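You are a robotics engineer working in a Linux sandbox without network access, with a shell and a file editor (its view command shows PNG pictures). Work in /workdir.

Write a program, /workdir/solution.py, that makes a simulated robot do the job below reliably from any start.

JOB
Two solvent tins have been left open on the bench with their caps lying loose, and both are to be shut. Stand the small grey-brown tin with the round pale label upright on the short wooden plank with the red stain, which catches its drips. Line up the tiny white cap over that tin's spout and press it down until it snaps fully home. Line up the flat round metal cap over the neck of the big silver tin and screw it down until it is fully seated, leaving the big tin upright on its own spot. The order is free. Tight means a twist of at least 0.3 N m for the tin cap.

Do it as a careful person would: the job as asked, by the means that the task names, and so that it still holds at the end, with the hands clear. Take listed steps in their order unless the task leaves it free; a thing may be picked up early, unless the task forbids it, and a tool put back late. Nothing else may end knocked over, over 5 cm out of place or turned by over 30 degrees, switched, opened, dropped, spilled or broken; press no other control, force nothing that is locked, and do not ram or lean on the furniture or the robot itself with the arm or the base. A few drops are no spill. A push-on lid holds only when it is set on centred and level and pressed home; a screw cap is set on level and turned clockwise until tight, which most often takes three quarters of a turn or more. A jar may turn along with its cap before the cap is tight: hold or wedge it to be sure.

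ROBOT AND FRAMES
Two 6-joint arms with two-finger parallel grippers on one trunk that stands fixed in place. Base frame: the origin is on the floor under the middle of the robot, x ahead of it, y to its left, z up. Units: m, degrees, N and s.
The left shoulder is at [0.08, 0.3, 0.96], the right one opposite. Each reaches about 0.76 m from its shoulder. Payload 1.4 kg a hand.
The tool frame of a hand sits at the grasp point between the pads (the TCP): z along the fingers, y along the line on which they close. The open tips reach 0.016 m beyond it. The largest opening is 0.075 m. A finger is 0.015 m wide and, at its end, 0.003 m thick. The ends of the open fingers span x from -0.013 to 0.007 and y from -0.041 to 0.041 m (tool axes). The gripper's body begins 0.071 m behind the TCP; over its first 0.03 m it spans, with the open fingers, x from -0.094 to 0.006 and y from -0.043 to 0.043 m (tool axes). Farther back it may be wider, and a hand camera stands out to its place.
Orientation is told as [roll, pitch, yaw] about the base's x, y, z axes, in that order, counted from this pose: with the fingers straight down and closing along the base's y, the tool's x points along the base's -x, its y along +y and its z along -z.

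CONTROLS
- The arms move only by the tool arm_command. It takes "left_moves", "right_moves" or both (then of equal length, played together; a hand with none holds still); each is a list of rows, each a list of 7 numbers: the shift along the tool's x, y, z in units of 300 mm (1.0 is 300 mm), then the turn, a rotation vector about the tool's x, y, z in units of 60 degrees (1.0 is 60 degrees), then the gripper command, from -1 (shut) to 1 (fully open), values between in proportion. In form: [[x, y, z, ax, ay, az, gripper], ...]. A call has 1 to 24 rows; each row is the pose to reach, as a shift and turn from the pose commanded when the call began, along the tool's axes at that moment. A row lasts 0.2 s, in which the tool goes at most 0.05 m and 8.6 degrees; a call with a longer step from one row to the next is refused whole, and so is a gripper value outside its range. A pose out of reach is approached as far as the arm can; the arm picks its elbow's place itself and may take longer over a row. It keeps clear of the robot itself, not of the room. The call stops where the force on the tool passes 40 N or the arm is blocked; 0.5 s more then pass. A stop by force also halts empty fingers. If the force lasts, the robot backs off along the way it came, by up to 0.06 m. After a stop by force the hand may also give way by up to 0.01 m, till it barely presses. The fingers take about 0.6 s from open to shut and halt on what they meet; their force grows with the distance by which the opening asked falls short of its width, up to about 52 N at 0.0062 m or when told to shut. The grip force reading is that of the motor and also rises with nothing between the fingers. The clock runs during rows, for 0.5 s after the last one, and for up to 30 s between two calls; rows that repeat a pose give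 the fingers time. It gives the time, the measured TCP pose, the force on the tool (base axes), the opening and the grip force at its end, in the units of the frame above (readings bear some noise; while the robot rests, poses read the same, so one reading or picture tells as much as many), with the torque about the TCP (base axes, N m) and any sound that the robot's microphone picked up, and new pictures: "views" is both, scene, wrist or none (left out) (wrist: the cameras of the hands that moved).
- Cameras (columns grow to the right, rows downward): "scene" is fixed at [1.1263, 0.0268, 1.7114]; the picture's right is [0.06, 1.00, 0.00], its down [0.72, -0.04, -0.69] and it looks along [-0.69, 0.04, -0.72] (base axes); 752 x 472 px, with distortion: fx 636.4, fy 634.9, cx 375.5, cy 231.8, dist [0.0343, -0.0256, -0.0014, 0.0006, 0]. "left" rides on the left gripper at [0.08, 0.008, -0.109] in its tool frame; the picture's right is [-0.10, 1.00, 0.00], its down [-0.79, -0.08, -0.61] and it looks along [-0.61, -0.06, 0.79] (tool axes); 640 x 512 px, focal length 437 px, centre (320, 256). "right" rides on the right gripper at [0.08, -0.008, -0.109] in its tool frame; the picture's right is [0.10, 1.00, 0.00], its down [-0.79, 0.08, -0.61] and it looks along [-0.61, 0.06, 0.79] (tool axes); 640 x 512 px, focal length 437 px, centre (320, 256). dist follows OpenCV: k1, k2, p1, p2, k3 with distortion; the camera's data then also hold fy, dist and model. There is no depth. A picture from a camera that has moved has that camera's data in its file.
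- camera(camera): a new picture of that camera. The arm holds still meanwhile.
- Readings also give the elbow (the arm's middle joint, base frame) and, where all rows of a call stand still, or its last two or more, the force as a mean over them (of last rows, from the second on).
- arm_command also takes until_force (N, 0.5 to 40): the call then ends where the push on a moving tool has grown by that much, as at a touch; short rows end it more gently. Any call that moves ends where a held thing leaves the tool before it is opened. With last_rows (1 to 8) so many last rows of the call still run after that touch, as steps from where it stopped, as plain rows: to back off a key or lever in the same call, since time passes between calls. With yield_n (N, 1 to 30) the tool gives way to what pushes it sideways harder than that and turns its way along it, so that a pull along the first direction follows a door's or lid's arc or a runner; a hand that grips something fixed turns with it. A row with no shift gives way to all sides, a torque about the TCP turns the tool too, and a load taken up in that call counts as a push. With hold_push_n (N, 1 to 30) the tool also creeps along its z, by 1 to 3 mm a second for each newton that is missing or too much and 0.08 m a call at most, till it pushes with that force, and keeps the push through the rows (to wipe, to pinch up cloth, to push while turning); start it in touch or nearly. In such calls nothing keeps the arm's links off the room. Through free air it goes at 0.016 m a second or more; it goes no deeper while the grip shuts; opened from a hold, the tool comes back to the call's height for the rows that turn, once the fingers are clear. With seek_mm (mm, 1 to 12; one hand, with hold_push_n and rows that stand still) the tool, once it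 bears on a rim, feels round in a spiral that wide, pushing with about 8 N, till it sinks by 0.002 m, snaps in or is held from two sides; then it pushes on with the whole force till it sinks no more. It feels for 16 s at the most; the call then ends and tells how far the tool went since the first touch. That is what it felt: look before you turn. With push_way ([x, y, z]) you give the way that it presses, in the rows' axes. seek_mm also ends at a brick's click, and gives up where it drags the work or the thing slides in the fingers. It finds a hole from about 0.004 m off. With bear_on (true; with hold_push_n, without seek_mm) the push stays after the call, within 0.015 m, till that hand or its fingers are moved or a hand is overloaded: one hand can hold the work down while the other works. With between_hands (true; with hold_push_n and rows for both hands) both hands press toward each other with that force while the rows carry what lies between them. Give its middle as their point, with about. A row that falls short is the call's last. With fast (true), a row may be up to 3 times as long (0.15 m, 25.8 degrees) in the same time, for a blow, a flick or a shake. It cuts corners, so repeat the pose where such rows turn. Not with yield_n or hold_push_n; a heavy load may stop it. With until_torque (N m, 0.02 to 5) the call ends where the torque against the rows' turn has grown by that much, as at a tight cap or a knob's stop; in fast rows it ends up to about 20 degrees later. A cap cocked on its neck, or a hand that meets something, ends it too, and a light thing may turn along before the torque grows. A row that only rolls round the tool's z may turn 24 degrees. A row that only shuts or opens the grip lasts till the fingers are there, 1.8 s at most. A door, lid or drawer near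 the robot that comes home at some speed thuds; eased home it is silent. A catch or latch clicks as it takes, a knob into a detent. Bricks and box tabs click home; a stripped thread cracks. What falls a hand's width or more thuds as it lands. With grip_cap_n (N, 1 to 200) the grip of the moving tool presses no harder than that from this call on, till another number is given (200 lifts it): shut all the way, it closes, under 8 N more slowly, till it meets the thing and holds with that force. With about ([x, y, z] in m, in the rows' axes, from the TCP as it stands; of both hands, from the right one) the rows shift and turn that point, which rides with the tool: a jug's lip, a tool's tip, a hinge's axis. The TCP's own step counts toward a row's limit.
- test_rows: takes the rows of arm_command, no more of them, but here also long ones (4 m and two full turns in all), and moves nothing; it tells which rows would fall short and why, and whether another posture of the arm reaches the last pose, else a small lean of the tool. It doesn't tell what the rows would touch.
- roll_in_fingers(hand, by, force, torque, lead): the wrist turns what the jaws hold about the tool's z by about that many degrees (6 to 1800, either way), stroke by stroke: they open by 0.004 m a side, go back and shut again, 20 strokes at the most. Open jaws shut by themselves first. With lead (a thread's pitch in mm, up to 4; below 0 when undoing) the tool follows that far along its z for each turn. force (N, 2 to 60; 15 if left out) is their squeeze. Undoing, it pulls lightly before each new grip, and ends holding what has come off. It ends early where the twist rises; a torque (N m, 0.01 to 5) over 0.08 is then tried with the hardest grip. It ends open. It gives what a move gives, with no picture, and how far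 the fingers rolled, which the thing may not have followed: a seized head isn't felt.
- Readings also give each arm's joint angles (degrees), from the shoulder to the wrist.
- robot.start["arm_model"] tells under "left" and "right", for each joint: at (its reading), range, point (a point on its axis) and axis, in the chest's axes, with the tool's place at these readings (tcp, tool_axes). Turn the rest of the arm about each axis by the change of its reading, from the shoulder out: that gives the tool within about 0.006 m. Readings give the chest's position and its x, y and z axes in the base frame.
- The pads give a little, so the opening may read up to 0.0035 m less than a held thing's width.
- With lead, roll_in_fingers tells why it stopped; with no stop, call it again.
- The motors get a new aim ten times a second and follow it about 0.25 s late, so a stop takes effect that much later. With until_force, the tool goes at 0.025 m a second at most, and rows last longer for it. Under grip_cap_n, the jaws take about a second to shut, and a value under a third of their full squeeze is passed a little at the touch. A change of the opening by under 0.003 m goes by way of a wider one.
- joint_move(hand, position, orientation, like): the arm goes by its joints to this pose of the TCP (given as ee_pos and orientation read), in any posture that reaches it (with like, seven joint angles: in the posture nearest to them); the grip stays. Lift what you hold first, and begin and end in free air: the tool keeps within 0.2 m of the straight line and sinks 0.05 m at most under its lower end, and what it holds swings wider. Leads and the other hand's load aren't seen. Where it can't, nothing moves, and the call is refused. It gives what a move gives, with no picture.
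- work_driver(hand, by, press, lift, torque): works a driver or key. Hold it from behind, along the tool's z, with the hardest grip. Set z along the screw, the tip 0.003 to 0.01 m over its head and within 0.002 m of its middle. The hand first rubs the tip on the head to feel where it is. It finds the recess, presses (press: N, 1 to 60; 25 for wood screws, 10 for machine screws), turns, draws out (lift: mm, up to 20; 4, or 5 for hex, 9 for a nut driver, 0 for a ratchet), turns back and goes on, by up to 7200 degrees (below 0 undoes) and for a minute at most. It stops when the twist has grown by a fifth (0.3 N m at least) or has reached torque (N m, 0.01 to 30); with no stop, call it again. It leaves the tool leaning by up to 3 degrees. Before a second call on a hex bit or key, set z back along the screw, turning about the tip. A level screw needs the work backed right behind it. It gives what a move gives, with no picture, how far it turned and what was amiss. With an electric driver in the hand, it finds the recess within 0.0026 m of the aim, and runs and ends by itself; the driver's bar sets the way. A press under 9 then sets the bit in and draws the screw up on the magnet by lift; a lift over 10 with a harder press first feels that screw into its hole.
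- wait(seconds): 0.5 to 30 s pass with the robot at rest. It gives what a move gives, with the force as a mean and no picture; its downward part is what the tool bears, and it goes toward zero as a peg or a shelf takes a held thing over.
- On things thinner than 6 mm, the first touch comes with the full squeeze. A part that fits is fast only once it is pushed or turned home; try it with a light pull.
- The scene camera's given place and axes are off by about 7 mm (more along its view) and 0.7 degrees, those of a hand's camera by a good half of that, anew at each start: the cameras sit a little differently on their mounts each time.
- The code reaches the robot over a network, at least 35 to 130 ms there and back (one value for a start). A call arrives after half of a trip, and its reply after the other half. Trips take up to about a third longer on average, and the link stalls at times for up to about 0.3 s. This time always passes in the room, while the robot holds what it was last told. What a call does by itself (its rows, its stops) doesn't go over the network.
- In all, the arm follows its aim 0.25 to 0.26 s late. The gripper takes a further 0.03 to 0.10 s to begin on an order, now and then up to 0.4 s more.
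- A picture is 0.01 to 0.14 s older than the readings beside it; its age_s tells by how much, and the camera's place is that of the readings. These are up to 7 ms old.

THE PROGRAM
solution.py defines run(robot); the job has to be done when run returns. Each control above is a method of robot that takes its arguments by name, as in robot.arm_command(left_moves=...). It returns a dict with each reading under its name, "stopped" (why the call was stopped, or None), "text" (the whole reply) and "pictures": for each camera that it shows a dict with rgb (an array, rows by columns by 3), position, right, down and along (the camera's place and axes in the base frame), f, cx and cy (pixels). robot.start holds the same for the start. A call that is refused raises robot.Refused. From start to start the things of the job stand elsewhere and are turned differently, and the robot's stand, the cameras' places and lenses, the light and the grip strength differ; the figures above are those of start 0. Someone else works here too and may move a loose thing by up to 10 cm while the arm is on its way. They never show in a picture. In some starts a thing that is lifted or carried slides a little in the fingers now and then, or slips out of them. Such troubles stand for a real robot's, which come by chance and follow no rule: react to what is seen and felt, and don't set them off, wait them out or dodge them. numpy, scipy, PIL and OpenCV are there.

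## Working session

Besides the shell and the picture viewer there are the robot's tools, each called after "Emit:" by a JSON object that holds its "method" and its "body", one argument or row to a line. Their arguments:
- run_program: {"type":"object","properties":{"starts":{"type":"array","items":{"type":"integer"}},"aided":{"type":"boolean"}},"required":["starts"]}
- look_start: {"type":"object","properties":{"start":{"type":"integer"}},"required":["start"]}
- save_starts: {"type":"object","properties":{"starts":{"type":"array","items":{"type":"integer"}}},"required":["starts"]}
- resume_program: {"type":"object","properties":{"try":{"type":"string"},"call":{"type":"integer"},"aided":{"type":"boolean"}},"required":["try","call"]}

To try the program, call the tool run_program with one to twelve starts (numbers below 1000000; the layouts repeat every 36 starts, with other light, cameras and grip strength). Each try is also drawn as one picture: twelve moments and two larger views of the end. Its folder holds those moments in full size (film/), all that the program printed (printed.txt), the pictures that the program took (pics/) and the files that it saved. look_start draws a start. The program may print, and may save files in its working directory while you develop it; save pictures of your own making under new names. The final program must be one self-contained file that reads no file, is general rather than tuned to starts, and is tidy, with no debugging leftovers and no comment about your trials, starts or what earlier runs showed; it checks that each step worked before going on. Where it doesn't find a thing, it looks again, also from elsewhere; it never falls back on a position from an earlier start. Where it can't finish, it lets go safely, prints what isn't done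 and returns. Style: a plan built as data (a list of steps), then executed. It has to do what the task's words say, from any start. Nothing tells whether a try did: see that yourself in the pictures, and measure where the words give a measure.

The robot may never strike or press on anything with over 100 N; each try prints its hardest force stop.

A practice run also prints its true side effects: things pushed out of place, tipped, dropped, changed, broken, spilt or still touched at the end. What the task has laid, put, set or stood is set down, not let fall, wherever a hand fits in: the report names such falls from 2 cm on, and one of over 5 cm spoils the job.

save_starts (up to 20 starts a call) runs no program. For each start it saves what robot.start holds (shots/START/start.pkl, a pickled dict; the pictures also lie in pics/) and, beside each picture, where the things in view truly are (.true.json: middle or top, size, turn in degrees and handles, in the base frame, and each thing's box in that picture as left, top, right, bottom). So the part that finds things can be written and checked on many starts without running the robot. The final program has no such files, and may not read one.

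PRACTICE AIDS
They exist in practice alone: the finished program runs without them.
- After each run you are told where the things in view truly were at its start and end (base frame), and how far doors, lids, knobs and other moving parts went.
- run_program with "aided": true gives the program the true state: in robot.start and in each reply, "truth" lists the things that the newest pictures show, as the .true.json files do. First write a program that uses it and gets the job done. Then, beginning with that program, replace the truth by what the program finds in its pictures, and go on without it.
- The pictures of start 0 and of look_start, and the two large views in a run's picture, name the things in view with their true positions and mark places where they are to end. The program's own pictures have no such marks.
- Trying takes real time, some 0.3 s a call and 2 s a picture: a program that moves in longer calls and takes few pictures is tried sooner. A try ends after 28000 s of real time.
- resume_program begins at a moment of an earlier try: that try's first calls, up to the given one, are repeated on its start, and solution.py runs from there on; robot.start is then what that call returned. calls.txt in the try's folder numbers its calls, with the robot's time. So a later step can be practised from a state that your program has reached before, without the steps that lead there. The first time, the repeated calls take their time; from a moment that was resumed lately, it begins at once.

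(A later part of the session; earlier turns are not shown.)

```bash
cd /workdir && cat src/g_grip.py src/h_steps.py src/i_main.py
```

```text
# ---------------------------------------------------------------- taking hold and letting go

Grip = namedtuple("Grip", "width opening force")
GRIPS = {"white cap": Grip(0.013, 0.04, 25), "metal cap": Grip(0.031, 0.055, 60), "neck": Grip(NECK_WIDTH, 0.05, 60),
         "small tin": Grip(0.046, WIDEST, 25), "big tin": Grip(0.052, WIDEST, 40)}
LIFT = 0.02
CAP_PINCH = {"white cap": 0.005, "metal cap": 0.0035}  # height of the fingertips over a cap's foot


def pinch(point, yaw, pitch):
    """The tool pose with the fingertips as low as a point and the pads on the upright line through it."""
    axes = aim(yaw, pitch)
    return point - np.r_[(axes @ PAD)[:2], (axes @ TIP)[2]], axes


def moved(pose, by):
    return pose[0] + by, pose[1]


def yaw_of(pose):
    return bearing(pose[1][:, 1]) - 90


def standoff(room, pose):
    """Where a hand stands before it moves in on a pose: above it at the bench, else behind it."""
    low = pose[0][2] < room.bench + 0.045
    return moved(pose, (0.045 if low else 0.008) * UP - (0.025 if low else 0.055) * heading(yaw_of(pose)))


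def owner(part):
    return "big tin" if part == "neck" else part


def can_take(room, arm, pose, part, near=(), spare=4, lift=LIFT):
    opening, name = GRIPS[part].opening, owner(part)
    return (room.allows(arm, pose, opening, (name, *near), spare=spare) and margin(arm.joints_for(moved(pose, lift * UP))) > 0
            and room.allows(arm, standoff(room, pose), opening, (name,), spare=spare - 2))


def move_in(room, arm, part, pose):
    """Bring the open fingers round a thing, looking on the way whether it is still there."""
    name = owner(part)
    arm.open_to(GRIPS[part].opening)
    room.travel(arm, [standoff(room, pose)])
    pose = moved(pose, room.confirm(arm, name, room.things[name].place[2] < room.bench + 0.05))
    away = standoff(room, pose)[0] - pose[0]
    arm.line(pose[0] + (0.02 * UP if away[2] > 0.02 else 0.55 * away), speed=0.4)
    pose = moved(pose, room.confirm(arm, name, strict=False))
    arm.line(*pose, speed=0.2)
    arm.settle()


def grasp(arm, name):
    arm.shut(GRIPS[name].force)
    if abs((arm.opening + 0.001) / GRIPS[name].width - 1) > 0.05 + 0.0015 / GRIPS[name].width:
        raise Trouble(f"the fingers missed the {name}")


def pick_up(room, arm, name, pose):
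    move_in(room, arm, name, pose)
    grasp(arm, name)
    thing, (place, axes) = room.things.pop(name), arm.pose()
    arm.hold(thing.at(thing.place - axes[:, 1] * (axes[:, 1] @ (thing.place - place))))
    arm.taken_at = arm.goal
    arm.shift(LIFT * UP, 0.25)


def release(room, arm, opening):
    """Open the fingers and draw them back."""
    if arm.held is not None:
        room.things[arm.held.name], arm.held = arm.carried(), None
    arm.open_to(opening)
    arm.line(standoff(room, arm.goal)[0], speed=0.25, free=False)


def set_down(room, arm, pose):
    """Lower a thing until it stands. If it has slid down in the fingers, it stands sooner, and the hand stays there."""
    room.travel(arm, [moved(pose, LIFT * UP)])
    arm.settle(0.002, 0.003)
    arm.line(pose[0] - 0.003 * UP, speed=0.1, free=False)
    name = arm.held.name
    room.things[name], arm.held = arm.carried(pose), None
    arm.line(np.r_[pose[0][:2], arm.pose()[0][2] - 0.002], speed=0.1, free=False)
    release(room, arm, GRIPS[name].opening)


def let_go(room):
    """After trouble: set down what a hand still carries, and free both hands."""
    for arm in room.arms:
        with suppress(Trouble):
            if arm.held is not None and arm.opening > 0.004:
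                arm.shift(LIFT * UP, 0.25, free=False)
                set_down(room, arm, arm.taken_at)
                continue
        with suppress(Trouble):
            if arm.opening < 0.004:
                arm.held = None
            if np.linalg.norm(arm.pose()[0] - mirrored(arm.hand, *REST)[0]) > 0.03:
                arm.follow([arm.goal], free=False)
                release(room, arm, arm.opening + 0.025)


# ---------------------------------------------------------------- setting a cap on

HOVER = 0.003  # from a cap's foot to the mouth while they are lined up
TRAVEL = {"white cap": 0.0115, "metal cap": 0.006}  # how far a cap slips freely over its mouth
SWINGING_JOINTS = np.array([True, False, False, False, True, False])
YAWS = (0, 10, -10, 20, -20, 30, -30)


def on_tin(job, name):
    """Whether a cap sits over its tin's mouth."""
    if name not in job.things or TIN_OF[name] not in job.things:
        return False
    miss = job.things[name].place - mouth_of(job.things[TIN_OF[name]]).place
    return np.hypot(*miss[:2]) < 0.005 and -0.017 < miss[2] < -0.003


def cap_grip(job, name):
    """A hand and a pose that take a cap from where it lies and hold it level over its tin, or None."""
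    point, top = job.things[name].place + CAP_PINCH[name] * UP, mouth_of(job.things[TIN_OF[name]]).place
    for pitch in range(40, 80, 3):
        for arm in sorted(job.arms, key=lambda arm: np.linalg.norm(top - arm_root(arm.hand))):
            if job.allows(arm, pinch(top + 0.018 * UP, outward(arm, top), pitch), 0.03, (TIN_OF[name],)):
                for yaw in YAWS:
                    pose = pinch(point, outward(arm, point) + yaw, pitch)
                    if can_take(job, arm, pose, name, ["bench", "plank"]):
                        return arm, pose
    return None


def move_cap_aside(job, name):
    """Lay a cap next to the bench's edge, well clear of the tins, where a hand can take it at any pitch."""
    cap, tin = job.things[name], job.things[TIN_OF[name]]
    point = cap.place + CAP_PINCH[name] * UP
    others = [thing for thing in job.things.values() if thing is not cap]
    spots = [np.array([job.edge + 0.045, tin.place[1] + aside, job.bench])
             for aside in np.outer(np.arange(0.13, 0.3, 0.03), [1, -1]).ravel() * np.sign(tin.place[1])]
    for spot, pitch, arm, yaw in product(spots, range(35, 75, 4), job.arms, YAWS):
        start = pinch(point, outward(arm, point) + yaw, pitch)
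        end = pinch(spot + CAP_PINCH[name] * UP, outward(arm, spot), pitch)
        if (all(thing.depth(spot + 0.005 * UP) < -0.05 for thing in others) and np.linalg.norm(spot - cap.place) > 0.04
                and all(can_take(job, arm, pose, name, ["bench", "plank", tin.name]) for pose in (start, end))):
            pick_up(job, arm, name, start)
            return set_down(job, arm, moved(end, arm.taken_at[0] - start[0]))
    raise Trouble(f"no hand can take the {name}")


def cap_offset(job, arm):
    """From the top of the mouth to the foot of the held cap, as the two hands' cameras see it."""
    own, other = arm.look(), job.other(arm).look()
    cap = arm.carried()
    tin = job.things[TIN_OF[cap.name]]
    caps = [match(cap.at(cap.place - 0.002 * UP), own.whole(), (0.002, 0.005))]
    caps.append(match(caps[0], job.unhidden(other, loads=False), (0.003, 0.0015)))
    views = [job.unhidden(view) for view in (own, other)]
    tops = [match(Thing(tin.name, [tin.parts[0], tin.parts[-1]], tin.place, tin.axes), view, (0.003, 0.002)) for view in views]
    for name, fits in (cap.name, caps), (tin.name, tops):
        if np.mean([fit.support for fit in fits]) < 0.25:
            raise Trouble(f"the {name} is not where it should be")
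    ways = np.array([across_sight(view, cap.place) for view in views])

    def combined(shifts):
        return np.linalg.lstsq(np.vstack(ways), np.einsum("vij,vj->vi", ways, shifts).ravel(), rcond=None)[0]

    job.things[tin.name] = tin.at(tin.place + 0.5 * combined([top.place - tin.place for top in tops]) * [1, 1, 0])
    return combined([seen.place - match(mouth_of(top), view, (0.001, 0.001)).place for seen, top, view in zip(caps, tops, views)])


def line_up(arm, offset, share):
    """Take a share of an offset out, always coming down on the new place from the same side. The joints that swing
    the arm stick and slip, so a small sideways shift is made by rolling the hand."""
    place, axes = arm.goal
    shift, sideways, keep = share * (HOVER * UP - offset), axes[:, 1], NO_JOINTS
    roll = -(shift @ sideways) / (arm.held.place[0] + TCP_FROM_WRIST[0])
    if abs(np.arcsin(sideways[2])) + abs(roll) < 0.045:
        rolled, keep = turn(-roll * axes[:, 2]) @ axes, SWINGING_JOINTS
        place, axes = place + (rolled - axes) @ TCP_FROM_WRIST, rolled
        shift = shift - sideways * (shift @ sideways)
    else:
        level = aim(yaw_of(arm.goal), np.degrees(np.arccos(-axes[2, 2])))
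        place, axes = place + (axes - level) @ arm.held.place, level
    arm.line(place + shift + 0.005 * UP + 0.003 * heading(yaw_of(arm.goal)), axes, 0.15, keep=keep)
    arm.line(place + shift, speed=0.08, keep=SWINGING_JOINTS)


def set_cap_on(job, name):
    """Take a cap, line it up over its tin's mouth and lower it until it has sunk over the mouth."""
    arm, pose = cap_grip(job, name)
    pick_up(job, arm, name, pose)
    top = mouth_of(job.things[TIN_OF[name]]).place
    axes = rz(outward(arm, top) - yaw_of(pose)) @ pose[1]
    job.travel(arm, [(top + 0.015 * UP - axes @ arm.held.place, axes)])
    job.watch(job.other(arm), top, axes[:, 1])
    job.confirm(job.other(arm), TIN_OF[name])
    offset = cap_offset(job, arm)
    for attempt in range(20):
        line_up(arm, offset, 0.7 if attempt else 1.0)
        offset = cap_offset(job, arm)
        if np.hypot(*offset[:2]) > min(0.0007 + 0.00005 * attempt, 0.0012):
            continue
        touch = arm.pose()[0][2] - offset[2]
        arm.shift(-(offset[2] + TRAVEL[name] + 0.003) * UP, 0.07, free=False, keep=SWINGING_JOINTS)
        if arm.pose()[0][2] < touch - 0.57 * TRAVEL[name]:
            return arm
        arm.shift((HOVER + TRAVEL[name] + 0.003) * UP, 0.15, keep=SWINGING_JOINTS)
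        offset = cap_offset(job, arm)
    raise Trouble(f"the {name} does not go over the mouth")


def leave_on_tin(job, arm, name):
    """Stop pressing and let go of a cap on its tin."""
    arm.follow([arm.goal], free=False)
    arm.held, job.things[name] = None, seated(name, job.things[TIN_OF[name]])
    release(job, arm, GRIPS[name].opening)


def cap_poses(job, arm, name, pitch, yaws):
    """Those of some yaws at which a hand can work on a cap that sits on its tin, each with its pose."""
    point = job.things[name].place + CAP_PINCH[name] * UP
    poses = {yaw: pinch(point, outward(arm, point) + yaw, pitch) for yaw in yaws}
    return {yaw: pose for yaw, pose in poses.items() if can_take(job, arm, pose, name, [TIN_OF[name]])}


def snap_white_cap(job):
    name = "white cap"
    if on_tin(job, name):
        choices = [(arm, pose) for pitch in range(35, 85, 5) for arm in job.arms
                   for pose in cap_poses(job, arm, name, pitch, [0]).values()]
        if not choices:
            raise Trouble("no hand reaches the white cap")
        arm, pose = choices[0]
        move_in(job, arm, name, pose)
        grasp(arm, name)
    else:
        arm = set_cap_on(job, name)
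    job.rig.sounds.clear()
    for force in range(5, 26, 4):
        arm.press(force)
        if job.snapped:
            break
        job.snapped = any("snap" in sound or "click" in sound for sound in job.rig.sounds)
    leave_on_tin(job, arm, name)
    if not job.snapped:
        raise Trouble("the white cap did not snap")


def set_metal_cap_on(job):
    arm = set_cap_on(job, "metal cap")
    arm.follow([arm.goal], force=3, keep=SWINGING_JOINTS)
    leave_on_tin(job, arm, "metal cap")


# ---------------------------------------------------------------- the small tin and the plank

def tin_on_plank(job):
    if "small tin" not in job.things or "plank" not in job.things:
        return False
    plank = job.things["plank"]
    return (np.abs((job.things["small tin"].place - plank.point([0, 0, PLANK_TOP])) @ plank.axes) < [0.03, 0.012, 0.006]).all()


def poses_on_plank(job, arm, pose, foot):
    """Poses that stand a tin, whose foot is at `foot` while the hand is in `pose`, on the middle of the plank."""
    middle = job.things["plank"].point([0, 0, PLANK_TOP])
    for yaw in YAWS:
        swing = rz(outward(arm, middle) + yaw - yaw_of(pose))
        there = middle + swing @ (pose[0] - foot), swing @ pose[1]
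        if all(job.allows(arm, moved(there, up * UP), WIDEST, ["plank", "small tin"]) for up in (0, LIFT)):
            yield there


def choose_tin_grip(job):
    tin = job.things["small tin"]
    for skew_by, height, pitch, arm in product((0, 10, 20), (0.06, 0.08, 0.097), range(45, 95, 5), job.arms):
        off = wrap(bearing(tin.axes[:, 1]) - outward(arm, tin.place), 180)
        yaw = outward(arm, tin.place) + off - np.clip(off, -skew_by, skew_by)
        pose = pinch(tin.place + height * UP + 0.005 * heading(yaw), yaw, pitch)
        if (can_take(job, arm, pose, "small tin") and job.allows(arm, moved(pose, LIFT * UP), WIDEST, ["small tin", "white cap"])
                and next(poses_on_plank(job, arm, pose, tin.place), None)):
            return arm, pose
    raise Trouble("no hand can take the small tin to the plank")


def stand_tin_on_plank(job):
    arm, pose = choose_tin_grip(job)
    capped, helper = on_tin(job, "white cap"), job.other(arm)
    pick_up(job, arm, "small tin", pose)
    if capped:
        del job.things["white cap"]
    pose = next(poses_on_plank(job, arm, arm.goal, arm.goal[0] + arm.goal[1] @ arm.held.place), None)
    if pose is None:
        raise Trouble("the plank is out of reach")
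    job.travel(arm, [moved(pose, LIFT * UP)])
    job.watch(helper, job.things["plank"].place + 0.05 * UP, pose[1][:, 1])
    job.confirm(helper, "plank")
    set_down(job, arm, pose)
    if capped:
        job.things["white cap"] = seated("white cap", job.things["small tin"])


# ---------------------------------------------------------------- the big tin

# Twists as the wrist reads them, about 0.1 N m of its own friction included: one to reach, and one to keep up
# while the fingers slip on the cap.
TIGHT, FIRM = 0.52, 0.44
LEAST_TURN = 120  # degrees; a cap that resists sooner sits askew
TIN_WEIGHT = 5.0  # taken off the bench while the big tin is slid
FOOT_LAG = 0.004  # by which its foot then trails the hand
# Degrees to spare at the joints of the arm that holds the tin, and yaws between which the other one is free to turn.
Leeway = namedtuple("Leeway", "spare yaws")
AMPLE, FAIR, BARE = Leeway(18, (50, -5)), Leeway(7, (45, 2)), Leeway(1, (41, 9))


def hands_for_screwing(job):
    """The arm nearer to the big tin, which turns the cap, and the other one, which holds the tin."""
    return sorted(job.arms, key=lambda arm: np.linalg.norm(job.things["big tin"].place - arm_root(arm.hand)))


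def holding_pose(job, leeway):
    """A pose in which the one hand pinches the end of the big tin and leaves the other room to turn the cap, or None."""
    tin = job.things["big tin"]
    then = job.supposing(seated("metal cap", tin))
    arm, holder = hands_for_screwing(then)
    for skew_by, height, pitch, end in product((0, 10), (0.125, 0.11), (60, 70, 78, 85), (-1, 1)):
        off = wrap(bearing(-end * tin.axes[:, 0]) - outward(holder, tin.place))
        yaw = outward(holder, tin.place) + off - np.clip(off, -skew_by, skew_by)
        holder.goal, holder.opening = pinch(tin.point([0.024 * end, 0, height]), yaw, pitch), GRIPS["big tin"].width
        if can_take(then, holder, holder.goal, "big tin", spare=leeway.spare, lift=0) and any(
                len(cap_poses(then, arm, "metal cap", slope, leeway.yaws)) == 2 for slope in range(45, 90, 5)):
            return holder.goal
    return None


def slide_poses(job, arm, part, there):
    """The first and last pose of a hand that slides the big tin by its neck or cap, or None."""
    tin = job.things["big tin"]
    local = [NECK_OFFSET, 0, BIG_TOP + (0.0035 if part == "neck" else 0.005)]
    swing = wrap(bearing(there.axes[:, 0]) - bearing(tin.axes[:, 0]))
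    for pitch, yaw in product(range(45, 90, 5), YAWS):
        yaw += outward(arm, tin.place)
        start, end = pinch(tin.point(local), yaw, pitch), pinch(there.point(local), yaw + swing, pitch)
        if margin(arm.joints_for(end)) > 7 and can_take(job, arm, start, part, ["big tin"], 7):
            return start, end
    return None


def take_big_tin(job, arm, part, pose):
    """Grip the big tin. Where it stands when it is first gripped is its own spot."""
    move_in(job, arm, part, pose)
    job.spot = job.spot or job.things["big tin"]
    grasp(arm, part)


def slide_big_tin(job, there):
    """Slide the big tin along the bench by its neck or cap, with most of its weight in the hand."""
    arm, part = hands_for_screwing(job)[0], "metal cap" if on_tin(job, "metal cap") else "neck"
    poses = slide_poses(job, arm, part, there)
    if poses is None or part == "metal cap" and not job.tight:
        raise Trouble("the big tin cannot be slid there")
    start, end = poses[0], moved(poses[1], FOOT_LAG * unit((there.place - job.things["big tin"].place) * [1, 1, 0]))
    take_big_tin(job, arm, part, start)
    arm.follow([moved(start, 0.002 * UP)], force=-TIN_WEIGHT)
    arm.line(*moved(end, 0.002 * UP), speed=0.15, force=-TIN_WEIGHT)
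    arm.shift((end[0] - arm.pose()[0]) * [1, 1, 0], 0.1, force=-TIN_WEIGHT)
    arm.follow([(np.r_[arm.pose()[0][:2], end[0][2]], end[1])], free=False)
    job.things["big tin"] = there
    if part == "metal cap":
        job.things[part] = seated(part, there)
    release(job, arm, GRIPS[part].opening)


def way_is_free(job, there):
    """Whether the big tin passes the other things as it slides to a place."""
    tin = job.things["big tin"]
    others = [thing for thing in job.things.values() if thing is not tin and thing.place[2] < job.bench + 0.1]
    rim = np.array([[x, y, 0.005] for x in np.linspace(-0.048, 0.048, 7) for y in (-0.027, 0, 0.027)])
    way = np.vstack([tin.at(*pose).point(rim) for pose in straight((tin.place, tin.axes), (there.place, there.axes), 0.3)])
    return way[-len(rim):, 0].min() > job.edge + 0.03 and all(thing.depth(way).max() < -0.012 for thing in others)


def big_tin_in_reach(job):
    return job.tight or "big tin" in job.things and bool(holding_pose(job, BARE if on_tin(job, "metal cap") else FAIR))


def bring_big_tin_near(job):
    tin, side = job.things["big tin"], SIDE[hands_for_screwing(job)[1].hand]
    moves = [] if on_tin(job, "metal cap") else product(np.arange(0, 0.11, 0.015), np.arange(0, 0.13, 0.015), (0, 12, 22))
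    for back, over, swing in sorted(moves, key=lambda move: np.hypot(*move[:2]) + 0.001 * move[2]):
        there = tin.at(tin.place + [-back, side * over, 0], rz(side * swing) @ tin.axes)
        then = job.supposing(there)
        if way_is_free(job, there) and holding_pose(then, AMPLE) and cap_grip(then, "metal cap"):
            return slide_big_tin(job, there)
    return move_cap_aside(job, "metal cap")


def choose_stroke(job, arm):
    """The pitch and the first and last yaw of a wide clockwise stroke on the metal cap."""
    strokes = []
    for pitch in range(40, 90, 5):
        yaws = cap_poses(job, arm, "metal cap", pitch, range(-45, 50, 5))
        for first in yaws:
            last = next(yaw for yaw in range(first, -60, -5) if yaw - 5 not in yaws)
            strokes.append((first - last - 0.8 * pitch, pitch, first, last))
    if not strokes or max(strokes)[2] - max(strokes)[3] < 20:
        raise Trouble(f"the {arm.hand} hand has no room to turn the metal cap")
    return max(strokes)[1:]


def resists(twists):
    return np.mean(twists[-3:]) >= TIGHT or np.mean(twists[-15:]) >= FIRM


def screw(job, arm):
    """Turn the metal cap clockwise, stroke by stroke, until it keeps resisting with the twist that is asked."""
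    name = "metal cap"
    pitch, first, last = choose_stroke(job, arm)

    def pose(yaw):
        point = job.things[name].place + CAP_PINCH[name] * UP
        return pinch(point, outward(arm, point) + yaw, pitch)

    move_in(job, arm, name, pose(first))
    twists = [0.0] * 15
    for _ in range(int(720 / (first - last))):
        grasp(arm, name)
        yaw = first
        while yaw > last and not resists(twists):
            step = min(10 if twists[-1] < TIGHT / 2 else 3, yaw - last)
            yaw, job.turned = yaw - step, job.turned + step
            arm.line(*pose(yaw), speed=0.6, force=4)
            twists.append(arm.twist)
        arm.follow([arm.goal], free=False)
        if resists(twists):
            return release(job, arm, GRIPS[name].opening)
        arm.open_to(GRIPS[name].opening)
        arm.follow([pose(back) for back in np.linspace(last, first, 16)], 0.9)
        job.confirm(arm, name, strict=False)
        arm.line(*pose(first))
    raise Trouble("the metal cap turns without getting tight")


def tighten_metal_cap(job):
    arm, holder = hands_for_screwing(job)
    take_big_tin(job, holder, "big tin", holding_pose(job, AMPLE) or holding_pose(job, FAIR) or holding_pose(job, BARE))
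    screw(job, arm)
    if job.turned < LEAST_TURN:
        raise Trouble("the metal cap binds before it is seated")
    job.tight = True
    release(job, holder, WIDEST)


def tin_on_its_spot(job):
    if "big tin" not in job.things:
        return False
    tin = job.things["big tin"]
    spot = job.spot or tin
    return np.linalg.norm(tin.place - spot.place) < 0.012 and abs(wrap(bearing(tin.axes[:, 0]) - bearing(spot.axes[:, 0]))) < 10


def return_big_tin(job):
    slide_big_tin(job, job.spot)


# ---------------------------------------------------------------- the plan

class Job(Room):
    """The room, with what has been heard and felt of the work so far."""

    def __init__(self, robot):
        super().__init__(robot)
        self.snapped = self.tight = False
        self.turned = 0
        self.spot = None


def seen(*names):
    return lambda job: all(name in job.things for name in names)


def cap_at_hand(name):
    return lambda job: name in job.things and TIN_OF[name] in job.things and (on_tin(job, name) or bool(cap_grip(job, name)))


def white_cap_home(job):
    return job.snapped and on_tin(job, "white cap")


def metal_cap_on(job):
    return on_tin(job, "metal cap")


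def metal_cap_tight(job):
    return job.tight and metal_cap_on(job)


# A step is taken when it is ready and not yet done. Those that are not `asked` only prepare the way for others.
Step = namedtuple("Step", "name asked ready action done")
PLAN = [
    Step("lay the white cap where a hand can take it to its tin", False,
         seen("white cap", "small tin"), partial(move_cap_aside, name="white cap"), cap_at_hand("white cap")),
    Step("press the white cap home on the small tin", True,
         cap_at_hand("white cap"), snap_white_cap, white_cap_home),
    Step("stand the small tin on the plank", True,
         seen("small tin", "plank"), stand_tin_on_plank, tin_on_plank),
    Step("bring the big tin within reach of both hands", False,
         seen("metal cap", "big tin"), bring_big_tin_near, big_tin_in_reach),
    Step("lay the metal cap where a hand can take it to its tin", False,
         seen("metal cap", "big tin"), partial(move_cap_aside, name="metal cap"), cap_at_hand("metal cap")),
    Step("set the metal cap on the big tin's neck", True,
         lambda job: cap_at_hand("metal cap")(job) and big_tin_in_reach(job), set_metal_cap_on, metal_cap_on),
    Step("screw the metal cap tight", True,
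         lambda job: metal_cap_on(job) and big_tin_in_reach(job), tighten_metal_cap, metal_cap_tight),
    Step("leave the big tin on its own spot", True,
         seen("big tin"), return_big_tin, tin_on_its_spot),
]
ATTEMPTS = 6


def attempt(job, name, action):
    """Whether an action ran to its end. Whatever breaks it off, the hands let go safely."""
    try:
        action(job)
    except Exception as trouble:
        print(f"Trouble with '{name}': {trouble}.")
        let_go(job)
        return False
    return True


def carry_out(job):
    """Look round, take the first step that is still open, look at what came of it, and so on."""
    attempts = Counter()
    while any(attempt(job, "look round", Job.look_round) for _ in range(3)):
        step = next((step for step in PLAN if attempts[step] < ATTEMPTS and not step.done(job) and step.ready(job)), None)
        if step is None:
            return
        attempts[step] += 1
        attempt(job, step.name, step.action)


def run(robot):
    job = Job(robot)
    if attempt(job, "raise the arms", Job.raise_arms):
        carry_out(job)
    for name in THINGS:
        if name not in job.things:
            print(f"Not found: the {name}.")
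    for step in PLAN:
        if step.asked and not step.done(job):
            print(f"Not done: {step.name}.")
```

```bash
cd /workdir && cat dev/hooks.py dev/d.py | head -200; cat env.sh; cat dev/off.py; ls runs/034_start4022 | head -80
```

```text
# ---- dev hooks
import sys, traceback
JOB=[None]
def _n(): return JOB[0].rig.robot.n if JOB[0] else 0
def P(*a): print(f"{_n()}[{JOB[0].rig.robot.last['t']:.0f}]",*a,flush=True)
def _wrap(owner,name,before=None,after=None):
    f=owner[name] if isinstance(owner,dict) else getattr(owner,name)
    def g(*a,**k):
        if before: before(*a,**k)
        r=f(*a,**k)
        if after: after(r,*a,**k)
        return r
    g.__name__=name
    if isinstance(owner,dict): owner[name]=g
    else: setattr(owner,name,g)
def mm(x): return (np.asarray(x)*1000).round(1)
def pitch_of(R): return round(float(np.degrees(np.arccos(-R[2,2]))))
def tpack(t): return None if t is None else (t.name,t.place,t.axes)
def tun(t): return None if t is None else THINGS[t[0]].at(t[1],t[2])
def _look(v,arm):
    j=JOB[0]; v.n=_n(); d=vdump(v); d['things']={n:tpack(t) for n,t in j.things.items()}; d['arms']={a.hand:(a.pose(),a.opening,tpack(a.held)) for a in j.arms}; d['truth']=j.rig.robot.last.get('truth'); d['caller']=sys._getframe(2).f_code.co_name
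    d['state']=jstate(j)
    pickle.dump(d,open(f'v{v.n:03d}_{arm.hand}.pkl','wb'))
NOPNG=False
def jsave(job):
    pickle.dump(dict(start=job.rig.robot.start,cal=job.rig.calibration.__dict__),open('base.pkl','wb')) if not os.path.exists('base.pkl') else None
    pickle.dump(dict(state=jstate(job)),open(f'job{_n()}.pkl','wb'))
def jstate(job):
    return dict(n=_n(),arms={a.hand:{k:(tpack(v) if k=='held' else v) for k,v in a.__dict__.items() if k!='rig'} for a in job.arms},
           things={n:tpack(t) for n,t in job.things.items()},job={k:(tpack(v) if k=='spot' else v) for k,v in job.__dict__.items() if k not in('rig','arms','things')})
def jload(robot,path):
    d=pickle.load(open('/workdir/runs/'+path,'rb')); d=d if 'cal' in d else d['state']|pickle.load(open('/workdir/runs/'+os.path.dirname(path)+'/base.pkl','rb')); spy=Spy(robot,d['n']); spy.start=d['start']; job=Job(spy); job.rig.calibration.__dict__.update(d['cal'])
    for a in job.arms: a.__dict__.update(d['arms'][a.hand]); a.held=tun(a.held)
    job.things={n:tun(t) for n,t in d['things'].items()}; job.__dict__.update(d['job']); job.spot=tun(job.spot); return job
def truth_line(*names):
    j=JOB[0]; return ' '.join(f"{n}:{[v for k,v in (tr(j.rig,n) or {}).items()]}" for n in names if tr(j.rig,n))
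G=globals()
_wrap(Job,'__init__',after=lambda r,j,robot: JOB.__setitem__(0,j))
_wrap(Arm,'look',after=_look)
_wrap(Room,'look_round',after=lambda r,j: P('FOUND bench',round(j.bench or 0,4),'edge',round(j.edge or 0,3),'; '.join(f"{n} {mm(t.place).round()} {bearing(t.axes[:,0]):.0f} s{t.support:.2f}" for n,t in j.things.items())))
_wrap(G,'match',after=lambda r,t,v,reach: P('    match',v.hand[0],getattr(v,'n',0),t.name,mm(across_sight(v,t.place)@(r.place-t.place)),f's{r.support:.2f}'))
_wrap(G,'move_in',before=lambda j,a,n,p: P('move_in',a.hand,n,mm(p[0]).round(),'yaw',round(yaw_of(p)),'pitch',pitch_of(p[1]),'margin',round(margin(a.joints_for(p)))))
_wrap(G,'grasp',after=lambda r,a,n: P('  grasp',n,a.opening,'F',a.rig.robot.last[a.hand+'_grip_force'],'dp',mm(a.pose()[0]-a.goal[0])))
_wrap(G,'cap_offset',after=lambda r,j,a,*x: P('  OFFSET',mm(r@rz(yaw_of(a.goal))),'dp',mm((a.pose()[0]-a.goal[0])@rz(yaw_of(a.goal))),'roll',round(float(np.degrees(a.goal[1][2,1])),1),truth_line('spout cap' if a.held.name=='white cap' else 'tin cap')))
_wrap(G,'choose_stroke',after=lambda r,*a: P('  stroke',r))
_wrap(G,'release',before=lambda j,a,*x: P('  release',a.hand))
_wrap(G,'slide_big_tin',before=lambda j,t: P('SLIDE to',mm(t.place).round(),round(bearing(t.axes[:,0]))))
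_wrap(Room,'watch',after=lambda r,j,a,p,s: P('  watch',a.hand,mm(a.goal[0]).round(),'yaw',round(yaw_of(a.goal)),'pitch',pitch_of(a.goal[1])))
def _follow(r,a,path,speed=.5,free=True,force=0.,keep=None):
    if force or not free: P('    ~',a.hand[0],'F',force,'yaw',round(yaw_of(a.goal)),'dp',mm(a.pose()[0]-a.goal[0]),'dR',turn_of(a.pose()[1]@a.goal[1].T).round(1),'T',a.twist,'w',a.opening,'f',a.rig.robot.last[a.hand+'_contact_force'])
_wrap(Arm,'follow',after=_follow)
_wrap(Arm,'press',after=lambda r,a,f: P('    press',f,mm(a.pose()[0]-a.goal[0])))
def _step(s):
    def act(job): jsave(job); P('STEP',s.name); s.action(job)
    return s._replace(action=act)
PLAN=[_step(s) for s in PLAN]
_run=run
def run(robot):
    so=sys.stdout; sys.stdout=open('log.txt','w')
    try:
        if RESUME: G.get('experiment',carry_out)(jload(robot,RESUME))
        else: _run(Spy(robot))
    except BaseException: traceback.print_exc(file=sys.stdout); raise
    finally:
        sys.stdout.close(); sys.stdout=so
        print('\n'.join(l.strip()[:130] for l in open('log.txt') if l.startswith(('Trouble','Not ','Cannot','EXP'))))
RESUME=None
def attempt(job,name,action):
    try: action(job)
    except Exception as trouble:
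        print(f"Trouble with '{name}': {trouble}.")
        if not isinstance(trouble,Trouble): traceback.print_exc(file=sys.stdout)
        let_go(job); return False
    return True


import pickle, os, time
np.set_printoptions(precision=2,suppress=True,linewidth=200)
def vdump(v):
    return {k:x for k,x in v.__dict__.items() if k in ('hand','q','slack','opening','f','centre','eye','axes','tcp','tool_axes')}|{'png':cv2.imencode('.png',v.rgb)[1]}
def vload(d):
    v=View(d['hand'],dict(rgb=cv2.imdecode(d['png'],1),f=d['f'],cx=d['centre'][0]+.5,cy=d['centre'][1]+.5),d['q'],d['slack'],d['opening'])
    for k in ('eye','axes','tcp','tool_axes'): setattr(v,k,d[k])
    o=(v.eye-v.tcp)@v.tool_axes; v.mask_fingers((o,v.tool_axes.T@v.axes))
    return v
class Spy:
    """counts calls, keeps last reply"""
    def __init__(s,robot,n=0): s.r=robot; s.n=n; s.start=robot.start; s.last=dict(robot.start); s.Refused=robot.Refused
    def __getattr__(s,name):
        def f(**kw):
            o=getattr(s.r,name)(**kw); s.n+=1; s.last.update(o)
            for l in o.get('text','').split('\n'):
                if any(w in l.lower() for w in ('sound','heard','click','thud','micro')): print('   >>',s.n,l)
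            return o
        return f
def tr(rig,name):
    t=rig.robot.last.get('truth') or []
    for x in (t['things'] if isinstance(t,dict) else t):
        if x['name']==name: return {k:v for k,v in x.items() if k not in('name','box','size')}
export MALLOC_TRIM_THRESHOLD_=2000000000 MALLOC_MMAP_THRESHOLD_=2000000000 OMP_NUM_THREADS=1
# offline job loader: J('029_start417/job189.pkl')
exec(open('/workdir/dev/lib.py').read())
def tun(t): return None if t is None else THINGS[t[0]].at(t[1],t[2])
def J(path):
    d=pickle.load(open('/workdir/runs/'+path,'rb'))['state']|pickle.load(open('/workdir/runs/'+os.path.dirname(path)+'/base.pkl','rb'))
    class R: start=d['start']
    job=Job(R); job.rig.calibration.__dict__.update(d['cal'])
    for a in job.arms: a.__dict__.update(d['arms'][a.hand]); a.held=tun(a.held)
    job.things={n:tun(t) for n,t in d['things'].items()}; job.__dict__.update(d['job']); job.spot=tun(job.spot); return job
base.pkl
calls.txt
film
film.png
job125.pkl
job189.pkl
job32.pkl
job82.pkl
log.txt
pics
printed.txt
solution.py
v006_left.pkl
v007_right.pkl
v009_left.pkl
v010_right.pkl
v012_left.pkl
v013_right.pkl
v015_left.pkl
v016_right.pkl
v018_left.pkl
v019_right.pkl
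v021_left.pkl
v022_right.pkl
v024_left.pkl
v025_right.pkl
v027_left.pkl
v028_right.pkl
v030_left.pkl
v031_right.pkl
v035_left.pkl
v037_left.pkl
v045_right.pkl
v046_left.pkl
v047_right.pkl
v050_left.pkl
v051_right.pkl
v068_left.pkl
v069_right.pkl
v071_left.pkl
v072_right.pkl
v074_left.pkl
v075_right.pkl
v077_left.pkl
v078_right.pkl
v080_left.pkl
v081_right.pkl
v085_left.pkl
v087_left.pkl
v095_right.pkl
v111_left.pkl
v112_right.pkl
v114_left.pkl
v115_right.pkl
v117_left.pkl
v118_right.pkl
v120_left.pkl
v121_right.pkl
v123_left.pkl
v124_right.pkl
v128_right.pkl
v130_right.pkl
v139_left.pkl
v140_right.pkl
v141_left.pkl
v144_right.pkl
v145_left.pkl
v148_right.pkl
v149_left.pkl
v152_right.pkl
v153_left.pkl
v156_right.pkl
v157_left.pkl
v160_right.pkl
v161_left.pkl
v175_left.pkl
v176_right.pkl
v178_left.pkl
v179_right.pkl
v181_left.pkl
```

```bash
cd /workdir && grep -n -i -B22 -A22 "Trouble" runs/034_start4022/log.txt | cut -c1-220 | head -90
```

```text
20-51[94]     match l 50 small tin [ 0.1 -0.1] s0.57
21-51[94]     match r 51 small tin [-0.7  0.7] s0.41
22-51[94]     match l 50 mouth [-0. -0.] s0.72
23-51[94]     match r 51 mouth [-0.  -0.2] s0.54
24-51[94]   OFFSET [ 0.3 -0.4  0.9] dp [-0.1 -1.3 -2.2] roll 0.7 spout cap:[[0.52, 0.03, 1.034], -96.0, 1, [1.026, 1.043]]
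25-52[98]     ~ l F 0.0 yaw -31 dp [-0.4 -0.7  0.1] dR [ 0.2 -0.5 -0.1] T 0.05 w 0.0121 f [5.5, -2.8, 3.3]
26-53[100]     press 5 [ 0.4 -1.1  2.3]
27-54[101]     press 9 [-0.4 -0.7  1.8]
28-   >> 55 heard: snap
29-55[104]     press 13 [-2.5 -0.  -0.6]
30-56[106]     press 17 [-2.  -0.  -0.8]
31-57[107]     ~ l F 0.0 yaw -31 dp [-1.8  0.6 -1. ] dR [0.3 0.2 0. ] T -0.03 w 0.0121 f [-6.2, 3.0, -3.8]
32-57[107]   release left
33-59[111]     ~ l F 0.0 yaw -31 dp [-0.2  0.3  0.2] dR [-0.2 -0.1  0.1] T 0.01 w 0.0401 f [4.9, -4.0, 3.6]
34-82[152] FOUND bench 0.8966 edge 0.4 big tin [ 547. -168.  896.] -90 s0.51; small tin [526.  34. 898.] 90 s0.43; plank [505. 312. 897.] 70 s0.59; metal cap [487. -68. 897.] 0 s0.69; white cap [ 526.   34. 1009.] 0 s0.6
35-82[152] STEP stand the small tin on the plank
36-82[152] move_in left small tin [525.  34. 973.] yaw 0 pitch 45 margin 45
37-85[162]     match l 85 small tin [-1.1 -0.6] s0.40
38-87[164]     match l 87 small tin [2.5 0.7] s0.39
39-89[169]   grasp small tin 0.0458 F 21.4 dp [-0.2 -0.  -0.3]
40-94[188]   watch right [ 487.  210. 1000.] yaw -259 pitch 60
41-95[188]     match r 95 plank [3.9 1.2] s0.47
42:Trouble with 'stand the small tin on the plank': the plank is not where it was seen.
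43-96[190]     ~ l F 0.0 yaw 1 dp [ 0.2  0.1 -0.3] dR [-0.1 -0.   0.1] T 0.02 w 0.0458 f [-5.5, -0.3, -3.3]
44-97[192]     ~ l F 0.0 yaw 1 dp [ 1.2 -0.8 -0.9] dR [-0.1  0.4 -0.2] T 0.03 w 0.0458 f [0.8, 0.6, 0.0]
45-97[192]   release left
46-99[195]     ~ l F 0.0 yaw 1 dp [-1.   0.7  1. ] dR [ 0.2 -0.   0.1] T 0.0 w 0.0709 f [2.9, -0.1, 2.4]
47-100[196]     ~ r F 0.0 yaw -259 dp [-0.4  0.3  1.2] dR [ 0.2 -0.1  0.1] T 0.0 w 0.0749 f [-0.8, -1.7, 0.4]
48-100[196]   release right
49-102[199]     ~ r F 0.0 yaw -259 dp [ 2.4 -0.  -3.9] dR [-0.4  0.4 -0.1] T -0.05 w 0.0749 f [7.0, 5.5, 0.9]
50-125[239] FOUND bench 0.8966 edge 0.4 big tin [ 547. -168.  896.] -90 s0.52; small tin [505. 310. 918.] 94 s0.41; plank [505. 312. 897.] 70 s0.57; metal cap [487. -68. 897.] 0 s0.68; white cap [ 506.  310. 1029.] 0 s0.
51-125[239] STEP set the metal cap on the big tin's neck
52-125[239] move_in right metal cap [482. -71. 915.] yaw 29 pitch 46 margin 65
53-128[250]     match r 128 metal cap [ 1.5 -0.1] s0.80
54-130[251]     match r 130 metal cap [0.5 0. ] s0.78
55-133[255]   grasp metal cap 0.0298 F 53.6 dp [-0.3 -0.2 -0.9]
56-138[274]   watch left [ 492. -116. 1072.] yaw -138 pitch 58
57-139[274]     match l 139 big tin [-1.6 -0.8] s0.51
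58-141[274]     match r 140 metal cap [0.3 2.8] s0.53
59-141[274]     match l 141 metal cap [-1.5 -0.1] s0.69
60-141[274]     match r 140 big tin [0.5 0. ] s0.56
61-141[274]     match l 141 big tin [ 0.1 -0.7] s0.58
62-141[274]     match r 140 mouth [0.  0.3] s0.44
63-141[274]     match l 141 mouth [0.2 0.8] s0.52
64-141[274]   OFFSET [ 1.7 -3.1 13.2] dp [ 1.3 -2.8 -2.6] roll 0.0 tin cap:[[0.542, -0.198, 1.105], -107.0, 1, [1.099, 1.111]]
```

```bash
cd /workdir && grep -n -A16 "STEP stand" runs/034_start5029/log.txt | cut -c1-260; cat runs/034_start4022/printed.txt; cat dev/summ.py dev/last.py dev/t45.py
```

```text
49:88[156] STEP stand the small tin on the plank
50-88[156] move_in left small tin [626.  36. 972.] yaw 0 pitch 50 margin 16
51-91[167]     match l 91 small tin [ 0.5 -1.1] s0.38
52-93[169]     match l 93 small tin [ 0.1 -1.3] s0.39
53-95[174]   grasp small tin 0.0458 F 24.0 dp [ 0.3 -0.2 -2.9]
54-100[192]   watch right [ 611.  131. 1022.] yaw 71 pitch 72
55-101[192]     match r 101 plank [-1.4 -0. ] s0.53
56-106[198]     ~ l F 0.0 yaw -7 dp [18.8 -2.9 26.1] dR [-0.8 -6.3 -0.1] T -0.05 w 0.0471 f [3.9, 0.0, 5.5]
57-107[201]     ~ l F 0.0 yaw -7 dp [0.9 0.1 4.8] dR [-0.2 -0.9  0.3] T 0.0 w 0.0471 f [-3.2, 0.7, -2.2]
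58-107[201]   release left
59-109[204]     ~ l F 0.0 yaw -7 dp [-0.4 -0.2 -4.3] dR [ 0.1  0.6 -0.2] T 0.03 w 0.0752 f [6.8, -1.5, 2.3]
60-132[243] FOUND bench 0.8966 edge 0.494 big tin [ 652. -164.  896.] -90 s0.49; small tin [632. 229. 918.] 82 s0.42; plank [617. 231. 897.] 91 s0.55; metal cap [590. -65. 897.] 0 s0.68; white cap [ 632.  229. 1029.] 0 s0.54
61:132[243] STEP stand the small tin on the plank
62-132[243] move_in left small tin [631. 229. 992.] yaw -8 pitch 45 margin 36
63-135[252]     match l 135 small tin [1.  0.3] s0.38
64-137[253]     match l 137 small tin [0.3 0.7] s0.36
65-142[261]   grasp small tin 0.046 F 23.1 dp [ 0.7 -1.  -5.7]
66-146[272]   watch right [ 611.  131. 1021.] yaw 71 pitch 72
67-147[272]     match r 147 plank [-1.3 -1.2] s0.65
68-150[276]     ~ l F 0.0 yaw -7 dp [ 3.2 -0.2  4.9] dR [-0.2 -1.   0.1] T 0.03 w 0.046 f [8.7, -1.8, 2.7]
69-151[277]     ~ l F 0.0 yaw -7 dp [ 1.6 -0.1  0.8] dR [-0.1 -0.5 -0.1] T 0.02 w 0.046 f [-4.9, -1.0, -0.3]
70-151[277]   release left
71-153[280]     ~ l F 0.0 yaw -7 dp [-0.4 -0.7 -0.9] dR [-0.2  0.3  0.1] T -0.05 w 0.0748 f [6.4, 0.8, 3.1]
72-176[321] FOUND bench 0.8966 edge 0.494 big tin [ 652. -164.  896.] -90 s0.49; small tin [619. 231. 918.] 83 s0.43; plank [617. 231. 897.] 91 s0.55; metal cap [590. -65. 896.] 0 s0.67; white cap [ 620.  230. 1029.] 0 s0.53
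73-176[321] STEP bring the big tin within reach of both hands
74-176[321] SLIDE to [ 637. -164.  896.] -78
75-176[321] move_in right neck [ 644. -191. 1088.] yaw 13 pitch 60 margin 22
76-179[330]     match r 179 big tin [ 0.4 -1.2] s0.55
77-181[331]     match r 181 big tin [-0.3 -0.8] s0.59
Trouble with 'stand the small tin on the plank': the plank is not where it was seen.
import sys,re,glob
for run in sorted(glob.glob(f'/workdir/runs/{sys.argv[1]}_*')):
    L=open(run+'/log.txt').read().split('\n'); out=[]; step=None; S={}
    for l in L:
        if 'STEP' in l: step=l.split('STEP ')[1]; S.setdefault(step,[]).append([])
        elif step: S[step][-1].append(l)
    for step,tries in S.items():
        for t in tries:
            T='\n'.join(t); k=step.split()[0]
            if k in('press','set'):
                o=re.findall(r'OFFSET',T); pl=len(re.findall(r'~ . F 0.0',T))
                sn=re.search(r'heard: snap\n.*press (\d+)',T)
                out.append(f"{k}:{len(o)}o/{pl-(2 if k=='press' else 2)}pl"+(f"/snap{sn[1]}" if sn else ''))
            if k=='stand':
                m=re.search(r'plank \[.*\n.*~ . F 0.0 .* dp \[ *(\S+) +(\S+) +([-\d.]+)',T); out.append('stand:'+(f'{m[1]},{m[3]}' if m else '?'))
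            if k=='screw':
                x=re.findall(r'F 4 yaw (\S+) .* T (\S+) w',T); y=[float(a) for a,b in x]; out.append(f"screw:{len(re.findall('grasp metal',T))}x T{' '.join(b.lstrip('0') for a,b in x[-7:])} max-free {sorted([float(b) for a,b in x[:-10]])[-1:] }")
            if k in('bring','lay','leave'): out.append(k)
            if 'Trouble' in T: out.append('!')
    print(run.split('start')[-1],' '.join(out))
import pickle,glob,sys
for run in sys.argv[1:]:
    seen={}
    for f in sorted(glob.glob(f'{run}/v*.pkl'))[-10:]:
        d=pickle.load(open(f,'rb')); T=d['truth'] or []; T=T['things'] if isinstance(T,dict) else T
        for t in T:
            if t['name'] in('finish test plank','thinner tin','naphtha tin','tin cap','spout cap'): seen[t['name']]=(t.get('centre',t.get('middle')),t.get('yaw'))
    print(run,seen)
exec(open('/workdir/dev/lib.py').read())
import re
def T(d,n):
    t=d['truth'] or []; t=t['things'] if isinstance(t,dict) else t
    return next((np.array(x.get('centre',x.get('middle'))) for x in t if x['name']==n),None)
for run in sorted(glob.glob('/workdir/runs/0[23][92]_*')):
    if not os.path.exists(run+'/log.txt'): continue
    L=open(run+'/log.txt').read()
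    for m in re.finditer(r'move_in (\w+) small tin .* pitch (\d+) .*\n(?:.*\n){2,4}?.*watch.*\n.* match . (\d+) plank.*\n(?:.*\n)*?.*F 0.0 yaw \S+ dp (\[.*?\]) dR (\[.*?\])',L):
        f=glob.glob(f'{run}/v{int(m[3]):03d}_*')[0]; d=pickle.load(open(f,'rb')); t=T(d,'naphtha tin'); p=T(d,'finish test plank')
        v=vload(d); (pl,ax),op,held=d['arms'][m[1]]; h=THINGS['small tin'].at(pl+ax@held[1],ax@held[2])
        s=match(h,v.whole(),(.006,.016)); top=match(Thing('t',[h.parts[0],Round(.013,SMALL_TOP,SMALL_TOP+.016)],h.place,h.axes),v.whole(),(.006,.016))
        nxt=sorted(g for g in glob.glob(f'{run}/v*') if g>f)[:12]; e=[T(pickle.load(open(g,'rb')),'naphtha tin') for g in nxt]; e=[x for x in e if x is not None][-1]
        mp=d['things']['plank'][1]
        print(run.split('start')[-1],'p',m[2],'hover true-plank',None if t is None else ((t-p-[0,0,.072])*1000).round(),'model',((h.place-mp-[0,0,.02])*1000).round(),'match',((s.place-h.place)*1000).round(),f'{s.support:.2f}','top',((top.place-h.place)*1000).round(),f'{top.support:.2f}','end',((e-p)*1000).round()[:2],'dp',m[4],'dR',m[5])
```

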